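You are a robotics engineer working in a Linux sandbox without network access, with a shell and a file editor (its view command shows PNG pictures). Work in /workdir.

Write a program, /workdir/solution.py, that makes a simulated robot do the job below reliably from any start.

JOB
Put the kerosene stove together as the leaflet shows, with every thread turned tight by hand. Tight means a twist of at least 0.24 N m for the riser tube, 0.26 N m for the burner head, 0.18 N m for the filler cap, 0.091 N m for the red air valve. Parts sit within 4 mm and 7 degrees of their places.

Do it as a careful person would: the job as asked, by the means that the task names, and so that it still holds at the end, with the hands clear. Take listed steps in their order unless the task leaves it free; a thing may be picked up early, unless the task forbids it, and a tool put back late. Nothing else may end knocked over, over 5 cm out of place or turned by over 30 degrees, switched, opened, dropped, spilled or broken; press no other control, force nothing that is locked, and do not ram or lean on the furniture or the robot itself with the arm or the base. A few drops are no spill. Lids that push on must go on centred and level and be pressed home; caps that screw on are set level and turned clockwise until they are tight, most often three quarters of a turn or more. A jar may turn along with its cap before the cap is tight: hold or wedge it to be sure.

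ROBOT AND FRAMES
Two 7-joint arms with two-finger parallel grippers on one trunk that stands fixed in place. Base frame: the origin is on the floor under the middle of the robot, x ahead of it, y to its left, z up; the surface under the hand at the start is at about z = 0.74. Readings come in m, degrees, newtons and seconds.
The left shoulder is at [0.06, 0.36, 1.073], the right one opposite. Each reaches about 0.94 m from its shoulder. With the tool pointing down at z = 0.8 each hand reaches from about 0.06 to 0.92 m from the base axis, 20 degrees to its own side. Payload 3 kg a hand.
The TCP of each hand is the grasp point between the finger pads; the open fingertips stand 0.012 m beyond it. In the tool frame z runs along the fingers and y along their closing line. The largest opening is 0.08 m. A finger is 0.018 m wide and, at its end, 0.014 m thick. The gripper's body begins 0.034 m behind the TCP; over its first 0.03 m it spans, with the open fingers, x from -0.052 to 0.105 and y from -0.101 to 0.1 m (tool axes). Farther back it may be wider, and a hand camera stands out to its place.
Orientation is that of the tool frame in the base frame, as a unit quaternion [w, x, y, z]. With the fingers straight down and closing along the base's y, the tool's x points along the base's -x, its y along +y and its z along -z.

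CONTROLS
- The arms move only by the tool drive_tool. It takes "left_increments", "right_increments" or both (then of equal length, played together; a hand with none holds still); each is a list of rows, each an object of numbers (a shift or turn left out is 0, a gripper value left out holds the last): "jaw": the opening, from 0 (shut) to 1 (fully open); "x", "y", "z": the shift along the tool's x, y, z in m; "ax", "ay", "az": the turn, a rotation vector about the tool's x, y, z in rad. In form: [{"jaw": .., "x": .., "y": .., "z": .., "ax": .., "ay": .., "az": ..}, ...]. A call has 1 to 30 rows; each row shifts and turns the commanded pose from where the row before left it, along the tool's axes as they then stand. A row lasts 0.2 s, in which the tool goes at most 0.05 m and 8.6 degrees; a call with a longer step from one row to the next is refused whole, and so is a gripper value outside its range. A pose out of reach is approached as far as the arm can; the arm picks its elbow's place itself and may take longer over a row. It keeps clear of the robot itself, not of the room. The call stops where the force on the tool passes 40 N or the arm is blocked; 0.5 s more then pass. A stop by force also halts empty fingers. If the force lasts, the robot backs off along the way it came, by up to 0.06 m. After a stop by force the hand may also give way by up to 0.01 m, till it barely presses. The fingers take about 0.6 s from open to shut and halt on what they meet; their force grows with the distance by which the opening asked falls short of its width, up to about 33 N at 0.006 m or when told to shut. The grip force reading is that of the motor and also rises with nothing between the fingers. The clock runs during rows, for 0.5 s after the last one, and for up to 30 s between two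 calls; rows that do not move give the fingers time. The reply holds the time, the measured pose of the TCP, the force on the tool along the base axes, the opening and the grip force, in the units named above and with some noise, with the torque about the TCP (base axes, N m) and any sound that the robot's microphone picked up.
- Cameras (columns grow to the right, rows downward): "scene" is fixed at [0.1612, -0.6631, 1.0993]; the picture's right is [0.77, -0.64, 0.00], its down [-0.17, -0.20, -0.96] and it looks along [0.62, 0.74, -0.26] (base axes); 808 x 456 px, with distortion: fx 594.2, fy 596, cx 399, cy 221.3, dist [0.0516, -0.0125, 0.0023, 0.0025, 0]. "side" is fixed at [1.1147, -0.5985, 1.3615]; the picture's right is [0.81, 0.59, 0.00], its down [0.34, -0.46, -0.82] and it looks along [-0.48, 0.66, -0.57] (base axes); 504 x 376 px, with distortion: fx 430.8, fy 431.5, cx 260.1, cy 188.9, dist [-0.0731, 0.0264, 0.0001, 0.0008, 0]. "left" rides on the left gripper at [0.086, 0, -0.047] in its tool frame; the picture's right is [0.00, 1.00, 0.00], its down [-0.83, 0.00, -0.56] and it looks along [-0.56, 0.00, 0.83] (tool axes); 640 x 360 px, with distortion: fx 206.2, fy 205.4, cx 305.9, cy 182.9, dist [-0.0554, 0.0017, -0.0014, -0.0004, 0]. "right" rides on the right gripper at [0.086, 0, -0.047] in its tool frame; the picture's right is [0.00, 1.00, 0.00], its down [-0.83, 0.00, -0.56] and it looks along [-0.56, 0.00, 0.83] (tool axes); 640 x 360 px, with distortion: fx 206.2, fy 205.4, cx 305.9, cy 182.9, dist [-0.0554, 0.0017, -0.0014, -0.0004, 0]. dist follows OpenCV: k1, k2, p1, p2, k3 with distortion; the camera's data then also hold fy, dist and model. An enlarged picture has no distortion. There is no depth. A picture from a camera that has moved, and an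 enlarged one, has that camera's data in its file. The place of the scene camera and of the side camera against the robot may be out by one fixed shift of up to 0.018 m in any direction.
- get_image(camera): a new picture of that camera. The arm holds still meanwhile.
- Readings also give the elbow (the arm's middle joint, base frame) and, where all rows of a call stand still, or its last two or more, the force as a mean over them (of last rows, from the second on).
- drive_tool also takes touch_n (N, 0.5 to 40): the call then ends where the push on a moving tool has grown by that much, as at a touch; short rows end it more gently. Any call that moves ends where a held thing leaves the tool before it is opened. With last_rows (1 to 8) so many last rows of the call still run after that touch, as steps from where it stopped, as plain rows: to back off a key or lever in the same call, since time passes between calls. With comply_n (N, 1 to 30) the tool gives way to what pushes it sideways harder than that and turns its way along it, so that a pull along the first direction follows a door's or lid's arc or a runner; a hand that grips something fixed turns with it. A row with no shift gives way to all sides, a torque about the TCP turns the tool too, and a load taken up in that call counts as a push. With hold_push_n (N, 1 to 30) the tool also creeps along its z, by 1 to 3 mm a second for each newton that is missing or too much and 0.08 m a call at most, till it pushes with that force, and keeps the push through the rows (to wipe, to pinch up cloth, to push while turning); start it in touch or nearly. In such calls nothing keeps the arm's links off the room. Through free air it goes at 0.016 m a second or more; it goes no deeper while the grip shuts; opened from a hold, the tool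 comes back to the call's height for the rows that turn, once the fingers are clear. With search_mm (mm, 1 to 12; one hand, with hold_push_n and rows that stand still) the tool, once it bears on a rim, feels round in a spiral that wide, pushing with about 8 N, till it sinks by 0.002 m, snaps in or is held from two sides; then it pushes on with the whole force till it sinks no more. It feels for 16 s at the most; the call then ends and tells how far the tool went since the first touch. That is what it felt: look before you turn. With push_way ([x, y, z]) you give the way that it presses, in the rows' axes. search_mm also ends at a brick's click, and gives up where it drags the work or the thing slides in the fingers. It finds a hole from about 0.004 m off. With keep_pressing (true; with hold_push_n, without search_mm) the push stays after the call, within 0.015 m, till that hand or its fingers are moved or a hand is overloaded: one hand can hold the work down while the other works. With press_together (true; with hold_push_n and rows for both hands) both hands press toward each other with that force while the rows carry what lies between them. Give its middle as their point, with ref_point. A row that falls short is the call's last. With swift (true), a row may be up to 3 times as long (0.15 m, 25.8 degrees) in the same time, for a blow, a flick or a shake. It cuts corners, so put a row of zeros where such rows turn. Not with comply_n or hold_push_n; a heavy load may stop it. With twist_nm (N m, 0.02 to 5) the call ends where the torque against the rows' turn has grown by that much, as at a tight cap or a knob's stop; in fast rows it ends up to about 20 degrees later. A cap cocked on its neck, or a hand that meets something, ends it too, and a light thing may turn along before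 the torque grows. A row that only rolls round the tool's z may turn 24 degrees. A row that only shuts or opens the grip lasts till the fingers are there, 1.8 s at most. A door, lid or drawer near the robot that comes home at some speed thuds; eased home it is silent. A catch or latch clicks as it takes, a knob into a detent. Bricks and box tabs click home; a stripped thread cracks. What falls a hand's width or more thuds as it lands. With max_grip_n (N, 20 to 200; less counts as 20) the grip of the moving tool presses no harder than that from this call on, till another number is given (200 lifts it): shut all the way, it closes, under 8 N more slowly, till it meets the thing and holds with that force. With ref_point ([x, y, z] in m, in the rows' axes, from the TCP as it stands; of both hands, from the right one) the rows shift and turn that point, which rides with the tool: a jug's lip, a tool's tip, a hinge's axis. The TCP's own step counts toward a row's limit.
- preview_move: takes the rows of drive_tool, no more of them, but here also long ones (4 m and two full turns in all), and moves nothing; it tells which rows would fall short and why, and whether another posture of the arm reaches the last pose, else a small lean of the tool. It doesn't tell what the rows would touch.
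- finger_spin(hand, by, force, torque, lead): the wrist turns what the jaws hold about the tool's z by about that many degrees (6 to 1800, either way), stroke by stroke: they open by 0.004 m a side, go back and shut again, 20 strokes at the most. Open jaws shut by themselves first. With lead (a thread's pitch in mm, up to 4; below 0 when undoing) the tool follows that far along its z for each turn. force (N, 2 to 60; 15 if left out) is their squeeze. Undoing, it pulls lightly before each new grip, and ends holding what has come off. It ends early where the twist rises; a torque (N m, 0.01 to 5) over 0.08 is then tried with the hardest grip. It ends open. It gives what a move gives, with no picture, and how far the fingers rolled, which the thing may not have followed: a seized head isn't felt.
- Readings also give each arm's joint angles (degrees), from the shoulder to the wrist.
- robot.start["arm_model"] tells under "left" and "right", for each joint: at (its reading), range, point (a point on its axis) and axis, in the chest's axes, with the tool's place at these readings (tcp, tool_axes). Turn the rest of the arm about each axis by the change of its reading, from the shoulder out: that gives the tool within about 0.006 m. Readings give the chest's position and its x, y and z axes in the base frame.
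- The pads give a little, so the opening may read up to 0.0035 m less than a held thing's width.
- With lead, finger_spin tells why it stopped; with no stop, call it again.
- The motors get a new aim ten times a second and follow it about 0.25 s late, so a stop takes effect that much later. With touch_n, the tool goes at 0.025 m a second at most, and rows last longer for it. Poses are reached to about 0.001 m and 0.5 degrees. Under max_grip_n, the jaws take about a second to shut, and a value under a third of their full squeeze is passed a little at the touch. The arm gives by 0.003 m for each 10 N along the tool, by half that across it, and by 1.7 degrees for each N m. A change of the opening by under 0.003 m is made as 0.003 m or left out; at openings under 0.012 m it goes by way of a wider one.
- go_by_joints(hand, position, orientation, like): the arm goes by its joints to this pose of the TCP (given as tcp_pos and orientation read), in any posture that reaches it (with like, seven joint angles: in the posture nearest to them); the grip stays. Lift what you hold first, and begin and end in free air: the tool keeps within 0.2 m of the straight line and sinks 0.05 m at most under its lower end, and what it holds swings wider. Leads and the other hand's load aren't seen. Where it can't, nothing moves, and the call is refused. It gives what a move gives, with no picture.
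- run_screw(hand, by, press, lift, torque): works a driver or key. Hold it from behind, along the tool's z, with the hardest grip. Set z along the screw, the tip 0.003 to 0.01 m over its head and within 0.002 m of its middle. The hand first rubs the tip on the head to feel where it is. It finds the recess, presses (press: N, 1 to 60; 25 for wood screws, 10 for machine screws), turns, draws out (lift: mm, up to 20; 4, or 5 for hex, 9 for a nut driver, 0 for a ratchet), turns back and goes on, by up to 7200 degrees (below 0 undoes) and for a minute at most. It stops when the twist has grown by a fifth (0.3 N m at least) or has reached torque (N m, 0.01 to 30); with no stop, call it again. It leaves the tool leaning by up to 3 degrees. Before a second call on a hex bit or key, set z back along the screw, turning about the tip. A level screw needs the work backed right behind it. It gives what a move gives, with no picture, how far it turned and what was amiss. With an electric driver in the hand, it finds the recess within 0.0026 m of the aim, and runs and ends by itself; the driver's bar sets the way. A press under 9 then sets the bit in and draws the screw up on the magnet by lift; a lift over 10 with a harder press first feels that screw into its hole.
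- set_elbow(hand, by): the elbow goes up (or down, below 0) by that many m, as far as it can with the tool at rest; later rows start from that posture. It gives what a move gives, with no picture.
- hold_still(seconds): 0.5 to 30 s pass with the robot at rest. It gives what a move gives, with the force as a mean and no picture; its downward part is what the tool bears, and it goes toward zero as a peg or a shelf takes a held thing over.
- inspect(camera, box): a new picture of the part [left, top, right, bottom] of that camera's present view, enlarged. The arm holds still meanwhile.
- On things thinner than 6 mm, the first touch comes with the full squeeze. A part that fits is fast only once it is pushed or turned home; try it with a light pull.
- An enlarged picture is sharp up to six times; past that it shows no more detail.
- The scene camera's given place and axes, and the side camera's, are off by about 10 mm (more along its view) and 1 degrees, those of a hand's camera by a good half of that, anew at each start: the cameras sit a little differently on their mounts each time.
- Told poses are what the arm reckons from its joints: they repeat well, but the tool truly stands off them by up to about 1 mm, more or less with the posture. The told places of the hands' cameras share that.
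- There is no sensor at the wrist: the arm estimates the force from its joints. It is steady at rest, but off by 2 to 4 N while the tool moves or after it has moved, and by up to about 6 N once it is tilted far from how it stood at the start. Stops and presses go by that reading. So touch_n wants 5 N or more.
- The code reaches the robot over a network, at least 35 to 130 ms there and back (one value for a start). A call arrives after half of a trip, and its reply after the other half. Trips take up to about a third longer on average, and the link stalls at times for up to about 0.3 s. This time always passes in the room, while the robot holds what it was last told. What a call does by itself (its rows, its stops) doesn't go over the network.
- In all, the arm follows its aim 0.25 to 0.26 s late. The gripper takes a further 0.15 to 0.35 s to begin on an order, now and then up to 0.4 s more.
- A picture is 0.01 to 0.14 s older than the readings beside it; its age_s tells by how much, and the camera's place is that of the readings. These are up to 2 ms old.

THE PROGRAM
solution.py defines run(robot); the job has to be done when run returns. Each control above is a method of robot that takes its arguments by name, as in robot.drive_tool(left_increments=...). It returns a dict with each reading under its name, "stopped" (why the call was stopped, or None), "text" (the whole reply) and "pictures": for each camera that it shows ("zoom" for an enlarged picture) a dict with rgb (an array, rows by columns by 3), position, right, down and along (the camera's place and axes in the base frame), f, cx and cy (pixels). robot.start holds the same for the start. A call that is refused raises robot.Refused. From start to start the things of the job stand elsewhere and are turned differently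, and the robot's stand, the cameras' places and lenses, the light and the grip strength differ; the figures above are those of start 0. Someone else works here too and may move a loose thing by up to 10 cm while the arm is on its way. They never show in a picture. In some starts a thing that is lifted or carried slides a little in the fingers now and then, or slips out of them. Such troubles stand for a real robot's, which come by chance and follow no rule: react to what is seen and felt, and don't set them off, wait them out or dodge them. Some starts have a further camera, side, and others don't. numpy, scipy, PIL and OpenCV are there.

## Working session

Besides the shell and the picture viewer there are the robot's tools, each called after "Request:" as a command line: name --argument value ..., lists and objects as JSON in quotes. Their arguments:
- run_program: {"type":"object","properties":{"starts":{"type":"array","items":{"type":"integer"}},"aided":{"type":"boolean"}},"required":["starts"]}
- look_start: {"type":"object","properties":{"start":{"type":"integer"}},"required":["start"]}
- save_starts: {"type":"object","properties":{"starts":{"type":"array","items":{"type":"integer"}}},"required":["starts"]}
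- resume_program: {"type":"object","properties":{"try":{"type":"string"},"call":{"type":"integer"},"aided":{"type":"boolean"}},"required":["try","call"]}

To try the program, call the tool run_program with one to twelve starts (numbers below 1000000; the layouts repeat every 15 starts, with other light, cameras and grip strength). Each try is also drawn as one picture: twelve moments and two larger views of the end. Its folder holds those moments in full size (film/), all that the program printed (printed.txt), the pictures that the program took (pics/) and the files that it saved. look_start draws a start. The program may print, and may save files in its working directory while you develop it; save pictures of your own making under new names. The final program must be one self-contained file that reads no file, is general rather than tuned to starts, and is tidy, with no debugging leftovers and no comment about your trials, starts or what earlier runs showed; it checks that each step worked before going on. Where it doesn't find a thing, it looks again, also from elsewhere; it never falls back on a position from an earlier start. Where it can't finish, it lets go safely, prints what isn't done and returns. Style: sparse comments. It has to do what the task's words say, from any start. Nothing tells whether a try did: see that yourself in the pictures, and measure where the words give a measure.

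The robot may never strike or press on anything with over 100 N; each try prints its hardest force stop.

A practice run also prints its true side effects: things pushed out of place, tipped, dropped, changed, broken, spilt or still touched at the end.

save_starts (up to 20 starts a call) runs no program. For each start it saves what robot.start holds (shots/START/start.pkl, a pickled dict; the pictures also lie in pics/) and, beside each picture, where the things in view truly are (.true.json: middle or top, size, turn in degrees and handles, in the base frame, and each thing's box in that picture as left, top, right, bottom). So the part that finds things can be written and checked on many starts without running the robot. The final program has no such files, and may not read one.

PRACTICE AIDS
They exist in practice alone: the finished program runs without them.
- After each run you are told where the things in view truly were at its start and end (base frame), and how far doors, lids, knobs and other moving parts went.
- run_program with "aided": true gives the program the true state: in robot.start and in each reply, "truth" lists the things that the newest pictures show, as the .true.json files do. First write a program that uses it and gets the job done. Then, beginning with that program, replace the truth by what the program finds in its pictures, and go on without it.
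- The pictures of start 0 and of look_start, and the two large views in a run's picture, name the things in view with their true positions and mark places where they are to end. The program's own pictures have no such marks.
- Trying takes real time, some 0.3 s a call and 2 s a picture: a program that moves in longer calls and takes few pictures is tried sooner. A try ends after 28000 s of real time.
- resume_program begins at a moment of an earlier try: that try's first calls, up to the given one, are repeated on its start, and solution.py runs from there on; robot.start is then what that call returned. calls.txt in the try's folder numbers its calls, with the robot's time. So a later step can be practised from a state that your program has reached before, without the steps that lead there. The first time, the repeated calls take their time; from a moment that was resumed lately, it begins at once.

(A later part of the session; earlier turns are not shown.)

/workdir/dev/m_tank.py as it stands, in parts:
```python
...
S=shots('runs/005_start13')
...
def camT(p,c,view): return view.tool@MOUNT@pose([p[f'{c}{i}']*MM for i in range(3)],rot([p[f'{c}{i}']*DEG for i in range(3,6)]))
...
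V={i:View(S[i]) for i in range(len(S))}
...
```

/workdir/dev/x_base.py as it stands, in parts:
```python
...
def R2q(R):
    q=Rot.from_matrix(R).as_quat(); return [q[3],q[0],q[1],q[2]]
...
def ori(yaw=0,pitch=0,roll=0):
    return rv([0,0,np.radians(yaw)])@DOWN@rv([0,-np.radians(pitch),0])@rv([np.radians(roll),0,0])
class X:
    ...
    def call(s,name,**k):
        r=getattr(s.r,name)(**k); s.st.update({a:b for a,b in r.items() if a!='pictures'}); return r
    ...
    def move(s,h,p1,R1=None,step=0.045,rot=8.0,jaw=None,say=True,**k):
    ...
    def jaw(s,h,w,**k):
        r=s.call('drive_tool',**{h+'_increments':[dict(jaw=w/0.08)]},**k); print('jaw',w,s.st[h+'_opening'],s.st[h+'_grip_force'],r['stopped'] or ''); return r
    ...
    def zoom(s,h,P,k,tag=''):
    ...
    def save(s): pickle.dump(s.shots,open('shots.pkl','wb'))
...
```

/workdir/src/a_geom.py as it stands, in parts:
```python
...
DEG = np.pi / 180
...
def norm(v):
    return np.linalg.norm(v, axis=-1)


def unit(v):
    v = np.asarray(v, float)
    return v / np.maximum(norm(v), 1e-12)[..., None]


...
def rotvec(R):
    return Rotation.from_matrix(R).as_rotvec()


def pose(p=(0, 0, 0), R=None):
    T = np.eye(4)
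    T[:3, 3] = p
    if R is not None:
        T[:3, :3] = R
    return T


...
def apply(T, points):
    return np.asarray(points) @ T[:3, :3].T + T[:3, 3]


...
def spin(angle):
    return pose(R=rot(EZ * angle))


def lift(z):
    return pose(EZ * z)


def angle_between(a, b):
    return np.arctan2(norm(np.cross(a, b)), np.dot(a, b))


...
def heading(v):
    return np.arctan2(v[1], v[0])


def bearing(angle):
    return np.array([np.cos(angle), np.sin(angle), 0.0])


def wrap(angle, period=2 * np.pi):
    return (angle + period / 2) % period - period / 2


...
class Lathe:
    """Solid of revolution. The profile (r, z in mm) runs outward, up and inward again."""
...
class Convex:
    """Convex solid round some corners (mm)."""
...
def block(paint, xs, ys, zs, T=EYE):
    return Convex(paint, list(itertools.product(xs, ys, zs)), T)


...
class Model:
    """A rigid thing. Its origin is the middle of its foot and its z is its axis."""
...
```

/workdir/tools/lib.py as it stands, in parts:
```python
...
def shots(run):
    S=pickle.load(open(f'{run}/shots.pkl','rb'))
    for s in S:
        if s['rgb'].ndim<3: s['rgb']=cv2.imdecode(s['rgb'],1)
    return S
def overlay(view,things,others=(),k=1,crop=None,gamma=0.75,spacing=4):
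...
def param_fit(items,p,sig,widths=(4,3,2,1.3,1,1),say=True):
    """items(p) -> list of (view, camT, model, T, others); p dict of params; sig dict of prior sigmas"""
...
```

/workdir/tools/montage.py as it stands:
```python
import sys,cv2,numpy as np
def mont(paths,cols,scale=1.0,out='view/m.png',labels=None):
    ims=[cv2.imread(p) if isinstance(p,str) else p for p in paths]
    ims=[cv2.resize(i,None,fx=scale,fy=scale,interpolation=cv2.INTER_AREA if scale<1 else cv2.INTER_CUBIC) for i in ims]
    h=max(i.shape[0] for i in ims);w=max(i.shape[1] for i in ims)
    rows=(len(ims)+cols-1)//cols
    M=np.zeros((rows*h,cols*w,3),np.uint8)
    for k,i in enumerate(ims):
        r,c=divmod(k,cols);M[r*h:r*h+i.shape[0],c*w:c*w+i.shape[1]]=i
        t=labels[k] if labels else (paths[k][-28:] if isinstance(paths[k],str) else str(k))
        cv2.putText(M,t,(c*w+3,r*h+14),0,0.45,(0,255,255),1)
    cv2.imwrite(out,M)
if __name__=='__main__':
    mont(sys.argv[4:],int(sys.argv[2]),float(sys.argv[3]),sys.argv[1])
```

```bash
cd /workdir; cat > dev/m_fing.py <<'E'
exec(open('dev/m_tank.py').read().split("if __name__")[0])
PT=pickle.load(open('dev/p_tank.pkl','rb'))
def fingers(p,op):
    s=[]
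    for a in (0,180):
        T=spin(a*DEG)@pose([0,op/2,0])
        s.append(Convex('x',[(sg*x,y,z) for sg in(-1,1) for y in(p['y0'],p['py']) for x,z in((p['px'],p['z0']),(p['px'],p['z1']-p['ch']),(p['px']-p['ch'],p['z1']))],T))
        s.append(Convex('x',[(sg*x,y,z) for sg in(-1,1) for x,z,ys in((p['cx'],p['z0'],(p['py'],p['cy0'])),(p['cx'],p['z1']-p['ch'],(p['py'],p['cy1'])),(p['cx']-p['ch'],p['z1'],(p['py'],p['cy1']))) for y in ys],T))
        s.append(Convex('x',[(sg*x,y,z) for sg in(-1,1) for x,z,ys in((p['sx'],p['z0'],(p['s0'],p['s1'])),(p['sx2'],-27,(p['s2'],p['s3']))) for y in ys],T))
    return Model(*s)
p=dict(y0=0.2,py=9.3,px=8.9,z0=-6.2,z1=11,ch=1,cx=8.9,cy0=14.6,cy1=14.2,sx=9.3,sx2=10.4,s0=8.3,s1=15.8,s2=18,s3=26)
sig={k:.7 for k in p}; sig['ch']=.1; sig['s2']=sig['s3']=2
for c in('left','right'):
    for i in range(6): p[f'{c}{i}']=PT[f'{c}{i}']; sig[f'{c}{i}']=.5 if i<3 else .1
ids=list(range(10))
for i in ids: V[i].tool=EYE
def items(p): return [(V[i],camT(p,S[i]['hand'],V[i]),fingers(p,round(S[i]['opening'],2)),EYE,[]) for i in ids]
p=param_fit(items,p,sig,(6,5,4,3,2,2,1.3,1,1))
print([round(PT[f'{c}{i}'],2) for c in('left','right') for i in range(6)])
mont([overlay(V[i],[(fingers(p,round(S[i]['opening'],2)),EYE)],spacing=7) for i in (1,4,8)],3,1,'view/m.png')
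E
python3 dev/m_fing.py
```

```text
y0=-0.01, py=9.41, px=8.76, z0=-6.57, z1=9.55, ch=1.13, cx=8.79, cy0=14.44, cy1=14.18, sx=8.87, sx2=10.69, s0=7.71, s1=15.40, s2=19.48, s3=27.21, left0=-0.26, left1=3.71, left2=-0.83, left3=0.19, left4=0.76, left5=-0.05, right0=-1.26, right1=3.70, right2=-6.36, right3=-0.62, right4=0.24, right5=0.25
q [0.59 0.57 0.53 0.58 0.53 0.57 0.42 0.47 0.57 0.48]
[np.float64(-0.29), np.float64(2.69), np.float64(-0.98), np.float64(0.23), np.float64(0.8), np.float64(-0.15), np.float64(-2.2), np.float64(1.87), np.float64(-7.8), np.float64(-0.68), np.float64(0.35), np.float64(0.26)]
```

```bash
cd /workdir; python3 - <<'E'
import sys; sys.path.insert(0,'tools')
from lib import *
S=shots('runs/005_start13')
for i in list(range(10,19))+list(range(22,45))+[56,57,58,59,60]:
    s=S[i]; print(i,s['hand'][0],s['tp'],'yaw %.0f tilt %.0f'%(heading(-s['tR'][:,0])/DEG,angle_between(s['tR'][:,2],-EZ)/DEG),s['q'])
E
```

```text
10 l [0.54 0.38 0.83] yaw -0 tilt 0 [-0.8, 15.2, -1.2, 141.5, 0.8, 23.4, -2.8]
11 l [0.59 0.57 0.83] yaw -90 tilt 25 [-50.2, 33.9, 24.8, 113.1, 11.7, 48.0, -126.3]
12 l [0.77 0.39 0.83] yaw -173 tilt 25 [-8.8, 79.5, 23.8, 24.3, -20.9, 102.8, -172.4]
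13 l [0.59 0.33 0.83] yaw -0 tilt 0 [-4.1, 21.2, 6.9, 130.3, -5.0, 29.1, 6.5]
14 l [0.65 0.52 0.83] yaw -90 tilt 25 [-55.0, 41.9, 37.8, 107.1, -1.6, 47.2, -111.5]
15 l [0.78 0.39 0.83] yaw -151 tilt 25 [-13.9, 80.0, 33.9, 25.7, -21.8, 100.7, -150.9]
16 l [0.54 0.24 0.82] yaw 0 tilt 1 [-17.0, 21.4, 28.5, 136.2, -22.8, 27.1, 30.5]
17 l [0.6  0.43 0.82] yaw -90 tilt 25 [-73.1, 51.2, 59.3, 122.3, -29.5, 40.6, -87.5]
18 l [0.77 0.26 0.82] yaw -168 tilt 25 [-4.7, 80.5, 39.2, 27.8, -29.5, 100.9, -155.8]
22 l [ 0.68 -0.03  0.9 ] yaw 40 tilt 0 [20.2, 44.2, 16.1, 79.3, -13.2, 58.5, 78.8]
23 l [0.68 0.01 0.91] yaw -0 tilt 10 [10.1, 46.7, 25.9, 74.9, -14.2, 71.0, 35.7]
24 l [0.7  0.07 0.9 ] yaw -60 tilt 0 [-2.9, 42.7, 34.4, 88.9, -27.1, 57.2, -20.5]
25 l [0.76 0.07 0.9 ] yaw -120 tilt 0 [-2.2, 56.6, 39.9, 67.3, -35.3, 67.5, -82.5]
26 l [0.79 0.02 0.9 ] yaw -174 tilt 0 [15.1, 76.3, 40.8, 25.7, -39.8, 83.9, -142.0]
27 l [0.73 0.23 0.88] yaw -90 tilt 30 [-35.5, 48.8, 48.2, 98.9, -6.0, 43.8, -85.1]
28 l [0.53 0.13 0.89] yaw -30 tilt 30 [6.7, 14.5, 24.7, 147.3, 27.6, -11.7, -29.4]
29 r [ 0.48 -0.03  0.87] yaw 0 tilt 0 [22.0, 16.7, 15.7, 130.9, -8.2, 32.9, 43.6]
30 r [ 0.51 -0.26  0.84] yaw 70 tilt 25 [-59.2, 26.5, 61.7, 152.2, 3.7, 6.4, -75.2]
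31 r [ 0.34 -0.03  0.84] yaw -0 tilt 25 [50.3, 24.5, 20.5, 136.4, 106.2, -32.6, -43.5]
32 r [ 0.48 -0.08  0.85] yaw 0 tilt 13 [37.8, 31.0, 2.3, 107.5, 163.2, -32.6, -126.9]
33 r [ 0.59 -0.29  0.84] yaw 53 tilt 22 [-36.8, 47.8, 51.1, 102.7, 148.6, -33.0, -208.8]
34 r [ 0.47 -0.12  0.84] yaw -0 tilt 25 [67.7, 27.1, -26.9, 124.5, 155.8, -13.8, -111.9]
35 r [ 0.48 -0.17  0.86] yaw 0 tilt 9 [21.1, 26.3, 8.5, 114.4, 164.8, -32.7, -139.3]
36 r [ 0.51 -0.37  0.85] yaw 55 tilt 22 [-63.4, 46.9, 66.4, 121.7, 137.5, -32.7, -209.0]
37 r [ 0.36 -0.19  0.85] yaw -0 tilt 25 [110.7, 18.9, -65.4, 149.9, 164.9, -5.3, -115.8]
38 r [ 0.52 -0.3   0.88] yaw 0 tilt 0 [88.7, 35.3, -77.6, 139.7, 52.3, 45.4, -28.7]
39 r [ 0.55 -0.53  0.85] yaw 70 tilt 25 [26.4, 31.0, -52.8, 127.2, 64.2, 57.1, -141.0]
40 r [ 0.39 -0.3   0.85] yaw -0 tilt 25 [99.8, 9.8, -78.0, 154.8, 162.3, -0.1, -138.4]
41 r [ 0.63 -0.3   0.89] yaw -0 tilt 0 [69.4, 45.1, -68.3, 117.9, 52.5, 56.0, -27.3]
42 r [ 0.66 -0.53  0.86] yaw 70 tilt 25 [18.9, 41.3, -46.5, 106.1, 63.8, 64.0, -131.2]
43 r [ 0.49 -0.3   0.86] yaw 0 tilt 25 [64.8, 15.2, -41.6, 145.5, 110.4, -0.8, -84.5]
44 r [ 0.7  -0.05  0.96] yaw -0 tilt 0 [64.7, 48.4, -54.5, 83.7, 40.8, 68.9, 4.6]
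56 r [0.67 0.06 0.92] yaw -40 tilt 0 [71.0, 60.3, -57.6, 73.3, 50.4, 72.2, 52.6]
57 r [ 0.68 -0.    0.91] yaw 20 tilt 10 [59.7, 58.4, -50.5, 68.1, 41.9, 82.0, -8.4]
58 r [ 0.73 -0.05  0.9 ] yaw 90 tilt 0 [53.4, 52.8, -42.0, 75.9, 36.2, 64.7, -82.7]
59 r [ 0.79 -0.01  0.9 ] yaw 158 tilt 0 [32.8, 73.0, -25.6, 28.2, 24.8, 81.4, -136.7]
60 r [ 0.73 -0.23  0.89] yaw 90 tilt 30 [27.4, 39.3, -27.6, 95.3, 56.8, 61.0, -119.0]
```

```bash
cd /workdir; cat > src/b_models.py <<'E'


# ---------------------------------------------------------------- the stove and the hand (mm)

TABLE = 0.74
SOCKETS = [pose(bearing(a * DEG) * 88.2 * MM) @ lift(75.6 * MM) for a in (30, 150, 270)]
NECK = pose(bearing(210 * DEG) * 54.2 * MM) @ lift(100.7 * MM)
PUMP = spin(330 * DEG) @ pose([83.4 * MM, 0, 111.1 * MM], rot(EY * 40 * DEG))
BOSS = lift(88.8 * MM)


def mouth(outer, inner, depth):
    return [(outer, -0.6), (outer - 0.6, 0), (inner, 0), (inner, -depth), (0, -depth)]


def capped(radius, height, bevel):
    return [(radius, height - bevel), (radius - bevel, height)]


TANK = Model(
    Lathe('brass', [(0, 14), (75, 14), (77.7, 14.7), (79.3, 16.4), (79.9, 19), (79.9, 58.2), (79.2, 60.9), (77.4, 63.2),
                    (74.9, 64.9), (68, 69), (60, 72.8), (45, 76.6), (30, 79.6), (13, 81.3), (0, 81.5)]),
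    Lathe('brass', [(0, -10), (14, -10), (14, 0), (4.55, 0), *capped(4.55, 10.9, 0.9), (0, 10.9)], BOSS),
    Lathe('brass', [(0, -35), (11.45, -35), *mouth(11.45, 7.66, 22)], NECK),
    Lathe('brass', [(0, -60), (10.4, -60), *mouth(10.4, 7.25, 38)], PUMP),
    *(Lathe('brass', [(0, -75.6), (9.6, -75.6), (9.6, -71.6), (8.45, -66.6), *mouth(8.45, 4.72, 28)], T) for T in SOCKETS),
    folds=1)
STRAINER = Model(
    Lathe('black', [(0, 0), (7.05, 0), (7.05, 14), (0, 14)]),
    Lathe('grey', [(0, 14), (10.5, 14), (10.5, 23), (7.5, 23), (7.5, 22.9), (0, 22.9)]))
FILLER_CAP = Model(
    Lathe('brass', [(12, 0), (16.35, 0), *capped(16.35, 24, 1.5), (2.35, 24), *capped(2.35, 32, 0.7), (0, 32), (0, 20), (12, 20)]))
VALVE = Model(
    Lathe('red', [(2.8, 0), (5.8, 0), (5.8, 9), (2.8, 9)]),
    *(Convex('red', [(x, y, z) for y in (-1.75, 1.75) for x, z in ((4, 0.4), (13.8, 8.8), (13.9, 13), (9.1, 15.7), (4, 6.6))],
             spin(a)) for a in (0, np.pi)),
    folds=2)
PLUNGER = Model(
    Lathe('brown', [(0, 0), (5.3, 0), (6.85, 1.5), (6.85, 32), (0, 32)]),
    Lathe('brass', [(0, 32), (12, 32), (12, 40.1), (2.45, 40.1), (2.45, 50), (0, 50)]),
    Lathe('black', [(0, 50), (6.5, 50), (9.45, 52.2), (9.45, 61.8), (7, 65.1), (0, 65.1)]))
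RISER = Model(
    Lathe('brass', [(5.1, 0), (12.2, 0), (12.9, 0.7), (12.9, 14.4), (12.3, 14.8), (12.9, 15.2), (12.9, 26.2), (3.9, 26.2),
                    *capped(3.9, 41.2, 1), (0, 41.2), (0, 14), (5.1, 14)]))
SPIRIT_CUP = Model(Lathe('copper', [(4.6, 0), (25.1, 0), (25.1, 12), (22.5, 12), (22.5, 2.9), (4.6, 2.9)]))
BURNER = Model(
    Lathe('brown', [(4.5, 0), (9.3, 0), (9.3, 30), (29.1, 30), (29.1, 33), (23.55, 33), *capped(23.55, 44, 1.5), (15.5, 44),
                    *capped(15.5, 50, 1.5), (0, 50), (0, 14), (4.5, 14)]),
    Lathe('brass', [(0, 50), (6.1, 50), *capped(6.1, 60, 1.2), (0, 60)]))
INNER_CAP = Model(Lathe('grey', [(6.8, 0), (10.5, 0), *capped(10.5, 15.1, 1.5), (0, 15.1), (0, 12), (6.8, 12)]))
OUTER_CAP = Model(Lathe('black', [(16.3, 0), (19.7, 0), *capped(19.7, 27, 1.55), (0, 27), (0, 24), (16.3, 24)]))
WIND_GUARD = Model(Lathe('blue', [(25.2, 0), (28.7, 0), *capped(28.7, 33.9, 0.6), (25.2, 33.9)]))
LEG = Model(
    Lathe('steel', [(0, 0), (4.6, 0), (4.6, 146), (7.5, 149.8), (7.5, 153), (2.96, 153), (2.96, 158), (0.9, 162), (0, 162)]))
PAN_RING = Model(
    Lathe('black', [(60.1, 0), (78.1, 0), (78.1, 9.6), (60.1, 9.6)]),
    *(Lathe('black', [(4.3, 0), (12.9, 0), (12.9, 9.5), (4.3, 9.5)], pose(T[:3, 3] * [1, 1, 0])) for T in SOCKETS),
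    *(block('black', (36.5, 76), (-2.9, 2.9), (2.3, 14.6), spin(a * DEG)) for a in (90, 210, 330)),
    folds=3)


def fingers(opening):
    """Both fingers in the tool's frame."""
    sections = ([(8.76, -6.57, 0, 9.41), (8.76, 8.42, 0, 9.41), (7.63, 9.55, 0, 9.41)],
                [(8.79, -6.57, 9.41, 14.44), (8.79, 8.42, 9.41, 14.18), (7.66, 9.55, 9.41, 14.18)],
                [(8.87, -6.57, 7.71, 15.4), (10.69, -27, 19.48, 27.21)])
    return Model(*(Convex('black', [(s * x, y, z) for x, z, *ys in section for y in ys for s in (-1, 1)],
                          spin(a) @ pose(EY * opening / 2)) for section in sections for a in (0, np.pi)), folds=1)
E
cat > src/e_kin.py <<'E'


# ---------------------------------------------------------------- the arm's kinematics

DOWN = np.diag([-1.0, 1.0, -1.0])
EASY_POSTURE = np.array([0, 35, 0, 90, 0, 60, -45]) * DEG
POSTURE_WEIGHT = np.array([0.0, 0.0, 1.0, 0.0, 0.5, 0.0, 0.0])


def aimed(yaw, pitch=0.0):
    """Tool axes, fingers down. The camera faces `yaw`; a positive pitch leans the fingers that way."""
    return rot(EZ * yaw) @ DOWN @ rot(-EY * pitch)


class Chain:
    """The joints of one arm. All methods take many postures at once."""

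    def __init__(self, told, chest):
        self.zero = np.array(told['at']) * DEG
        self.points = apply(chest, told['point'])
        self.axes = unit(told['axis']) @ chest[:3, :3].T
        self.tool = chest @ pose(told['tcp'], Rotation.from_matrix(np.array(told['tool_axes']).T).as_matrix())
        self.low, self.high = np.array(told['range']).T * DEG + np.array([[4 * DEG], [-4 * DEG]])
        self.low[[3, 5]] = np.maximum(self.low[[3, 5]], [29 * DEG, 12 * DEG])  # stay off the stretched elbow and wrist
        self.shoulder = self.points[1]

    def forward(self, q):
        """Tool poses, and the points and axes of the joints."""
        R, p = np.tile(np.eye(3), (len(q), 1, 1)), np.zeros((len(q), 3))
        points, axes = [], []
        for k, (point, axis) in enumerate(zip(self.points, self.axes)):
            points.append(p + R @ point)
            axes.append(R @ axis)
            K, a = np.cross(np.eye(3), axis), (q[:, k] - self.zero[k])[:, None, None]
            R = R @ (np.eye(3) + np.sin(a) * K + (1 - np.cos(a)) * (K @ K))
            p = points[-1] - R @ point
        T = np.tile(EYE, (len(q), 1, 1))
        T[:, :3, :3], T[:, :3, 3] = R, p
        return T @ self.tool, np.stack(points, 1), np.stack(axes, 1)

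    def follow(self, goals, q, rounds=25, ease=0.0):
        """Postures near q that reach the goals, and whether they do."""
        q = np.array(q)
        for k in range(rounds + 1):
            T, points, axes = self.forward(q)
            miss = np.c_[goals[:, :3, 3] - T[:, :3, 3], 0.3 * rotvec(goals[:, :3, :3] @ T[:, :3, :3].transpose(0, 2, 1))]
            if k == rounds or (not ease and np.abs(miss).max() < 0.05 * MM):
                return q, norm(miss) < 0.7 * MM
            J = np.concatenate([np.cross(axes, T[:, None, :3, 3] - points), 0.3 * axes], 2)
            miss *= np.minimum(1, 0.1 / np.maximum(norm(miss), 1e-9))[:, None]
            crowded = np.maximum(self.low + 0.3 - q, 0) - np.maximum(q - self.high + 0.3, 0)
            wish = (POSTURE_WEIGHT * (EASY_POSTURE - q) + 6 * crowded) * ease * (k < rounds - 8)
            free = np.ones_like(q)
            for _ in range(2):
                Jf = J * free[..., None]
                rest = miss - np.einsum('nji,nj->ni', Jf, wish)
                push = np.linalg.solve(Jf.transpose(0, 2, 1) @ Jf + 1e-4 * np.eye(6), rest[..., None])
                step = (Jf @ push)[..., 0] + wish * free
                free = free * ~(((q <= self.low) & (step < 0)) | ((q >= self.high) & (step > 0)))
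            q = np.clip(q + step * np.minimum(1, 0.35 / np.maximum(np.abs(step).max(1), 1e-9))[:, None], self.low, self.high)

    def solve(self, goals):
        """Easy postures for the goals, and whether they reach them."""
        goals = np.asarray(goals)
        q = np.tile(EASY_POSTURE, (len(goals), 1))
        wrist = goals[:, :3, 3] - 0.2 * goals[:, :3, 2] - self.shoulder
        ahead = self.forward(q[:1])[0][0, :3, 3] - self.shoulder
        q[:, 0] += np.sign(self.axes[0, 2]) * wrap(heading(wrist.T) - heading(ahead))
        T, _, axes = self.forward(q)
        twist = Rotation.from_matrix(T[:, :3, :3].transpose(0, 2, 1) @ goals[:, :3, :3]).as_quat()
        q[:, 6] += wrap(2 * np.arctan2(twist[:, 2], twist[:, 3])) * np.sign(axes[0, 6] @ T[0, :3, 2])
        return self.follow(goals, np.clip(q, self.low, self.high), 32, 0.15)

    def strain(self, q):
        """Zero for a comfortable posture, about one at a joint's end."""
        slack = np.minimum(q - self.low, self.high - q)
        return (np.maximum(1 - slack / (22 * DEG), 0) ** 2).sum(-1)
E
cat > /tmp/d.py <<'E'
import sys; sys.path.insert(0,'tools')
from lib import *
import time
S=shots('runs/005_start13'); d=pickle.load(open('shots/13/start.pkl','rb'))
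for h in('left','right'):
    c=Chain(d['arm_model'][h],pose(d['chest position'],np.array(d['chest axes']).T))
    s=[x for x in S if x['hand']==h]
    T=c.forward(np.array([x['q'] for x in s])*DEG)[0]
    print(h,np.abs(T[:,:3,3]-[x['tp'] for x in s]).max(0)*1e3)
    sg=1 if h=='left' else -1
    for z in (0.76,0.80,0.9):
      for pitch,yaw in((0,0),(20,0),(-20,180),(-35,180),(-45,180),(-60,180)):
        r=np.arange(0.3,0.95,0.005); t=time.time()
        G=np.array([pose([0.06+a,0.36*sg,z],aimed(yaw*DEG,pitch*DEG)) for a in r]); q,ok=c.solve(G)
        if h=='left': print(z,pitch,yaw,r[ok].min(),r[ok].max().round(3),ok.sum(),q[ok][-1]/DEG,round(time.time()-t,2))
E
python3 /tmp/d.py
```

```text
left [0.7  0.77 1.17]
0.76 0 0 0.3 0.795 100 [ 0.   77.05  0.02 39.25 -0.01 63.71  0.02] 0.04
0.76 20 0 0.3 0.855 112 [ 0.   82.52  0.02 35.5  -0.03 41.97  0.02] 0.03
0.76 -20 180 0.7000000000000004 0.855 32 [  -0.     82.54    0.03   35.47   -0.02   41.99 -179.98] 0.04
0.76 -35 180 0.8400000000000005 0.88 9 [   0.     85.11    0.01   37.64   -0.02   22.25 -179.98] 0.04
0.76 -45 180 0.8850000000000005 0.89 2 [   0.05   91.9    -0.12   30.42    0.22   12.68 -180.07] 0.04Traceback (most recent call last):
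  File "/tmp/d.py", line 15, in <module>
    if h=='left': print(z,pitch,yaw,r[ok].min(),r[ok].max().round(3),ok.sum(),q[ok][-1]/DEG,round(time.time()-t,2))
                                    ~~~~~~~~~^^
    return umr_minimum(a, axis, None, out, keepdims, initial, where)
ValueError: zero-size array to reduction operation minimum which has no identity
```

```bash
cd /workdir; cat > dev/e3.py <<'E'
def run(robot):
    x=X(robot); d=robot.start; h='left'
    c=Chain(d['arm_model'][h],pose(d['chest position'],np.array(d['chest axes']).T))
    P=lambda: np.array(x.st[h+'_tcp_pos'])
    def joints(T):
        q,ok=c.solve([T]); t=x.st['clock']
        r=x.call('go_by_joints',hand=h,position=T[:3,3].tolist(),orientation=R2q(T[:3,:3]),like=(q[0]/DEG).tolist())
        print('gbj',ok,np.round(q[0]/DEG,1),x.st[h+'_joint angles'],np.round((P()-T[:3,3])*1e3,1),round(x.st['clock']-t,1),r['stopped'],r['text'].split('clock')[0])
    joints(pose([0.68,0.45,0.95],aimed(-2.0,0.2)))
    joints(pose([0.72,0.40,0.95],aimed(1.5,0.0)))
    joints(pose([0.70,0.44,0.90],aimed(0,0.0)))
    p0=P()
    for i in range(8): x.call('drive_tool',left_increments=[dict(y=0.0002)]); print(np.round((P()-p0)*1e3,1),end=' ')
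    print()
    rng=np.random.default_rng(0)
    for mode in('plain','wait','dither','slow'):
        cmd=np.zeros(3); E=[]
        p0=P(); R=x.pose(h)[1]
        for i in range(8):
            t=rng.uniform(-.01,.01,3); dl=t-cmd; cmd=t
            rows=[dl]
            if mode=='slow': rows=[dl/6]*6
            if mode=='wait': rows+=[np.zeros(3)]*10
            if mode=='dither':
                o=[a*1e-3*np.array([np.cos(k*2.1),np.sin(k*2.1),0]) for k,a in enumerate(np.linspace(1.5,0,12))]; rows+=list(np.diff([np.zeros(3)]+o,axis=0))
            x.call('drive_tool',left_increments=[dict(zip('xyz',map(float,r))) for r in rows]); E.append((R.T@(P()-p0)-cmd)*1e3)
        print(mode,np.round(np.array(E).T,1).tolist(),np.round(np.std(E,0),2))
    x.move(h,[0.70,0.44,0.765],ori(0),jaw=0.3)
    r=x.move(h,[0.70,0.44,0.74],ori(0),step=0.002,touch_n=6); print(r['text'][:500])
    r=x.call('hold_still',seconds=1); print(P(),x.st['left_ft_force'])
    x.call('drive_tool',left_increments=[dict(z=-0.02)]); print(P(),x.st['left_ft_force'])
    x.move(h,[0.70,0.44,0.95],ori(0))
    joints(pose([0.7287,0.0203,0.93],aimed(-60*DEG)))
    x.jaw(h,0.045); x.call('hold_still',seconds=1); print(x.st['left_ft_force'])
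    x.move(h,[0.7287,0.0203,0.835],step=.02); x.call('hold_still',seconds=1); print(x.st['left_ft_force'],x.st['left_wrist_torque'])
    x.jaw(h,0)
    x.move(h,[0.7287,0.0203,0.85],step=.003); x.call('hold_still',seconds=1); print(x.st['left_ft_force'],x.st['left_wrist_torque'])
    x.zoom('scene',[0.7287,0.0203,0.85],2.5)
    x.move(h,[0.70,0.09,0.85],ori(0),step=.01,rot=4); x.call('hold_still',seconds=1); print(x.st['left_ft_force'],x.st['left_wrist_torque'])
    x.zoom('scene',[0.70,0.09,0.85],2.5)
    r=x.move(h,[0.70,0.09,0.832],step=.002); x.call('hold_still',seconds=1); print(x.st['left_ft_force'],x.st['left_wrist_torque'])
    x.jaw(h,0.045); x.move(h,[0.70,0.09,0.98]); x.save()
E
cat src/a_geom.py src/b_models.py src/c_vision.py src/e_kin.py dev/x_base.py dev/e3.py > solution.py
```

```text
(no output)
```

Request:
run_program --starts '[13]' --aided true

```text
start 13: the program ran to its end; ended at 123 s after 64 calls; force stops 0; side effects: none; picture: runs/006_start13/film.png
truly, at the start (base frame, m): stove tank middle [0.729, 0.013, 0.798], turned -1.0 degrees; fuel strainer middle [0.595, 0.378, 0.751], turned -62.0 degrees; pump plunger middle [0.884, -0.054, 0.772], turned 16.0 degrees; copper spirit cup middle [0.591, -0.031, 0.746], turned -172.0 degrees; inner flame cap middle [0.716, -0.12, 0.747], turned 173.0 degrees; outer flame cap middle [0.923, -0.266, 0.753], turned -26.0 degrees; wind guard middle [0.634, -0.299, 0.757], turned -151.0 degrees; stove leg middle [0.82, -0.195, 0.828], turned -90.0 degrees; stove leg middle [0.82, -0.24, 0.828], turned -90.0 degrees; stove leg middle [0.82, -0.285, 0.828], turned -90.0 degrees; pan ring middle [0.811, 0.255, 0.747], turned -28.0 degrees; filler cap middle [0.651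, 0.329, 0.756], turned -34.0 degrees; red air valve middle [0.602, 0.238, 0.746], turned -28.0 degrees; riser tube middle [0.604, -0.193, 0.753], turned 109.0 degrees; burner head middle [0.743, -0.3, 0.77], turned 151.0 degrees; parts block middle [0.82, -0.295, 0.753], turned -90.0 degrees
truly, at the end (base frame, m): stove tank middle [0.707, 0.086, 0.798], turned 57.0 degrees; fuel strainer middle [0.595, 0.378, 0.751], turned -62.0 degrees; pump plunger middle [0.884, -0.054, 0.772], turned 16.0 degrees; copper spirit cup middle [0.591, -0.031, 0.746], turned -172.0 degrees; inner flame cap middle [0.716, -0.12, 0.747], turned 173.0 degrees; outer flame cap middle [0.923, -0.266, 0.753], turned -26.0 degrees; wind guard middle [0.634, -0.299, 0.757], turned -151.0 degrees; stove leg middle [0.82, -0.195, 0.828], turned -90.0 degrees; stove leg middle [0.82, -0.24, 0.828], turned -90.0 degrees; stove leg middle [0.82, -0.285, 0.828], turned -90.0 degrees; pan ring middle [0.811, 0.255, 0.747], turned -28.0 degrees; filler cap middle [0.651, 0.329, 0.756], turned -34.0 degrees; red air valve middle [0.602, 0.238, 0.746], turned -28.0 degrees; riser tube middle [0.604, -0.193, 0.753], turned 109.0 degrees; burner head middle [0.743, -0.3, 0.77], turned 151.0 degrees; parts block middle [0.82, -0.295, 0.753], turned -90.0 degrees
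.4]] [0.2  0.26 0.29]
dither [[0.2, 0.3, 0.2, 0.2, 0.1, 0.6, 0.7, 0.8], [-0.3, -0.1, 0.3, 0.8, 0.6, 0.7, 1.0, 0.8], [-0.0, 0.3, -0.1, 0.1, 0.3, 0.1, -0.0, -0.0]] [0.25 0.43 0.15]
slow [[-0.3, -0.7, -0.9, -0.2, -0.8, -0.5, -0.3, -0.2], [-0.3, -0.4, 0.4, -0.6, -0.3, -0.3, -0.2, -0.8], [-0.1, 0.2, 0.3, 0.5, 0.5, 0.6, 0.9, 0.7]] [0.25 0.33 0.29]
move left [0.7   0.44  0.765] err mm [ 1.  -0.1 -0.3] deg 0.26 q [-6.9, 43.3, -0.2, 103.2, -0.1, 33.3, -7.0] F [-1.1, 0.8, -1.8]  []
move left [0.7  0.44 0.74] err mm [-0.4  0.3 12.8] deg 0.11 q [-7.1, 44.7, 0.0, 102.9, 0.0, 32.3, -7.2] F [0.5, 0.5, -2.5] stopped in row 10 (left hand): the force on the tool changed by as much as was asked; the commanded pose now lies on the row's line, as far along as the tool got []
clock: 92.3
left_tcp_pos: [0.6996, 0.4403, 0.7528]
left_orientation: [0.001, 0.0, 1.0, 0.0]
left_ft_force: [0.5, 0.5, -2.5]
left_wrist_torque: [0.05, 0.05, -0.07]
left_opening: 0.0239
left_grip_force: 0.1
left_joint angles: [-7.1, 44.7, 0.0, 102.9, 0.0, 32.3, -7.2]
left_elbow: [0.3391, 0.395, 1.24]
right_tcp_pos: [0.5411, -0.29, 1.0449]
right_orientation: [0.0, 0.0, 1.0, 0.0]
right_ft_force: [-0.7, -0.4, 0.3]
right_wrist_torque: [0.18, -0.06, 0.02]
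right_opening: 0.0802
right_grip_force: 0.1
rig
[0.6998 0.4402 0.7528] [0.5, 0.5, -2.5]
[0.6995 0.4402 0.7726] [-1.8, 0.2, -3.4]
move left [0.7  0.44 0.95] err mm [ 0.2  0.9 -0.3] deg 0.11 q [-7.1, 23.9, -0.1, 104.2, 0.1, 51.8, -7.3] F [-1.1, 0.9, -3.0]  []
gbj [ True] [ 26.9  45.2   0.   71.6   0.   63.2 -33.1] [26.6, 45.5, 0.6, 71.3, -0.5, 63.5, -33.0] [ 0.4 -0.7 -0.4] 1.7 None 
jaw 0.045 0.0448 0.0 
[-1.3, -0.3, -0.4]
move left [0.7287 0.0203 0.835 ] err mm [-0.2  0.   0.6] deg 0.00 q [26.3, 52.8, 0.9, 72.6, -0.9, 54.7, -32.8] F [-1.7, -0.6, -1.1]  []
[-1.7, -0.7, -1.2] [0.21, -0.24, 0.12]
jaw 0 0.0274 34.7 
move left [0.7287 0.0203 0.85  ] err mm [-0.3 -0.5  0.6] deg 0.10 q [26.3, 51.4, 1.0, 72.9, -0.9, 55.9, -32.7] F [-0.7, -0.7, -16.6]  []
[-0.7, -0.8, -16.7] [0.17, 0.01, 0.05]
move left [0.7  0.09 0.85] err mm [ 0.3 -0.1  1. ] deg 0.34 q [31.1, 41.1, -9.7, 92.2, 8.9, 47.2, 17.4] F [-2.5, -0.1, -15.8]  []
[-1.0, -0.7, -14.7] [0.12, -0.04, 0.17]
move left [0.7   0.09  0.832] err mm [0.3 0.5 4.3] deg 0.11 q [30.9, 42.7, -9.5, 91.9, 9.1, 46.1, 17.9] F [-4.4, 0.9, -9.6]  []
[-4.5, 1.0, -9.4] [0.12, 0.04, 0.09]
jaw 0.045 0.0452 0.0 
move left [0.7  0.09 0.98] err mm [-0.6  1.1 -4.2] deg 0.11 q [31.4, 30.9, -10.6, 89.5, 6.3, 60.1, 19.5] F [-0.5, -1.3, -1.7]  []
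```

```bash
cd /workdir; head -8 runs/006_start13/printed.txt | cut -c1-330
```

```text
gbj [ True] [ -12.9   24.3    2.6  102.2    9.6   60.4 -130.3] [-13.7, 24.4, 3.5, 102.3, 9.1, 60.3, -130.1] [ 0.2 -0.1  0.1] 4.3 None 
gbj [ True] [-3.5 26.6  0.  99.8  0.  53.6 82.5] [-2.1, 26.7, -1.6, 99.7, 0.9, 53.7, 81.7] [ 0.2 -0.1  0. ] 5.8 None 
gbj [ True] [ -7.1  28.2   0.  105.4   0.   46.4  -7.1] [-7.4, 28.2, 0.2, 105.4, -0.2, 46.4, -6.9] [-0.2  0.2  0. ] 2.9 None 
[ 0.3 -0.2  0.4] [ 0.3 -0.2  0.4] [ 0.3 -0.2  0.4] [ 0.3 -0.2  0.4] [0.1 1.4 0.4] [0.1 1.3 0.4] [0.1 1.3 0.4] [0.1 1.3 0.4] 
plain [[0.1, 0.1, 0.1, -0.0, -0.1, -0.3, 0.4, -0.3], [0.2, -0.4, 0.3, -0.0, -0.1, -0.2, 0.1, 0.8], [1.0, -1.0, 1.2, 1.4, 0.0, 0.2, 0.3, 0.5]] [0.22 0.33 0.72]
wait [[0.2, 0.1, 0.1, -0.0, -0.0, 0.3, 0.6, 0.2], [-0.7, -1.2, -0.6, -0.8, -0.4, -0.8, -1.0, -0.4], [-0.4, -0.2, 0.4, -0.0, -0.5, -0.4, -0.4, -0.4]] [0.2  0.26 0.29]
dither [[0.2, 0.3, 0.2, 0.2, 0.1, 0.6, 0.7, 0.8], [-0.3, -0.1, 0.3, 0.8, 0.6, 0.7, 1.0, 0.8], [-0.0, 0.3, -0.1, 0.1, 0.3, 0.1, -0.0, -0.0]] [0.25 0.43 0.15]
slow [[-0.3, -0.7, -0.9, -0.2, -0.8, -0.5, -0.3, -0.2], [-0.3, -0.4, 0.4, -0.6, -0.3, -0.3, -0.2, -0.8], [-0.1, 0.2, 0.3, 0.5, 0.5, 0.6, 0.9, 0.7]] [0.25 0.33 0.29]
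```

```bash
cd /workdir; ls -la . src tools dev runs; wc -l src/*.py
```

```text
.:
total 80
drwxr-xr-x 10 agent agent  4096 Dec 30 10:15 .
drwxr-xr-x 22 root  root   4096 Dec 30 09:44 ..
drwxr-xr-x  2 agent agent  4096 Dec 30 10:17 dev
drwxr-xr-x  2 agent agent  4096 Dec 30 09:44 pics
drwxr-xr-x  7 agent agent  4096 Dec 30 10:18 runs
drwxr-xr-x 17 agent agent  4096 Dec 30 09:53 shots
-rw-r--r--  1 agent agent 33681 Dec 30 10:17 solution.py
drwxr-xr-x  2 agent agent  4096 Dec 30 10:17 src
drwxr-xr-x  3 agent agent  4096 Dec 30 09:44 start0
drwxr-xr-x  2 agent agent  4096 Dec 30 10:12 tools
drwxr-xr-x  2 agent agent  4096 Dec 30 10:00 view

dev:
total 44
drwxr-xr-x  2 agent agent 4096 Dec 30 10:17 .
drwxr-xr-x 10 agent agent 4096 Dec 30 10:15 ..
-rw-r--r--  1 agent agent  833 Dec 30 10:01 e1.py
-rw-r--r--  1 agent agent 2771 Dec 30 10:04 e2.py
-rw-r--r--  1 agent agent 2721 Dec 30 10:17 e3.py
-rw-r--r--  1 agent agent 1431 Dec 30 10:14 m_fing.py
-rw-r--r--  1 agent agent 4850 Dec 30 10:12 m_parts.py
-rw-r--r--  1 agent agent 2626 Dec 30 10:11 m_tank.py
-rw-r--r--  1 agent agent 1496 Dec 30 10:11 p_tank.pkl
-rw-r--r--  1 agent agent 3888 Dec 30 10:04 x_base.py

runs:
total 28
drwxr-xr-x  7 agent agent 4096 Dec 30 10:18 .
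drwxr-xr-x 10 agent agent 4096 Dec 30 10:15 ..
drwxr-xr-x  4 agent agent 4096 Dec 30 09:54 002_start7
drwxr-xr-x  4 agent agent 4096 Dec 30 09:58 003_start13
drwxr-xr-x  4 agent agent 4096 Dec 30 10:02 004_start13
drwxr-xr-x  4 agent agent 4096 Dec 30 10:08 005_start13
drwxr-xr-x  4 agent agent 4096 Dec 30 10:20 006_start13

src:
total 44
drwxr-xr-x  2 agent agent 4096 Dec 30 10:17 .
drwxr-xr-x 10 agent agent 4096 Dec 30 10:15 ..
-rw-r--r--  1 agent agent 9272 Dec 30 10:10 a_geom.py
-rw-r--r--  1 agent agent 4016 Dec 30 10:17 b_models.py
-rw-r--r--  1 agent agent 9668 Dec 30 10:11 c_vision.py
-rw-r--r--  1 agent agent 4116 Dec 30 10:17 e_kin.py

tools:
total 20
drwxr-xr-x  2 agent agent 4096 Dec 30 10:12 .
drwxr-xr-x 10 agent agent 4096 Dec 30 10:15 ..
-rw-r--r--  1 agent agent 3607 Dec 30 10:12 lib.py
-rw-r--r--  1 agent agent  791 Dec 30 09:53 montage.py
-rw-r--r--  1 agent agent  369 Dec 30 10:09 show.py
  248 src/a_geom.py
   68 src/b_models.py
  188 src/c_vision.py
   77 src/e_kin.py
  581 total
```

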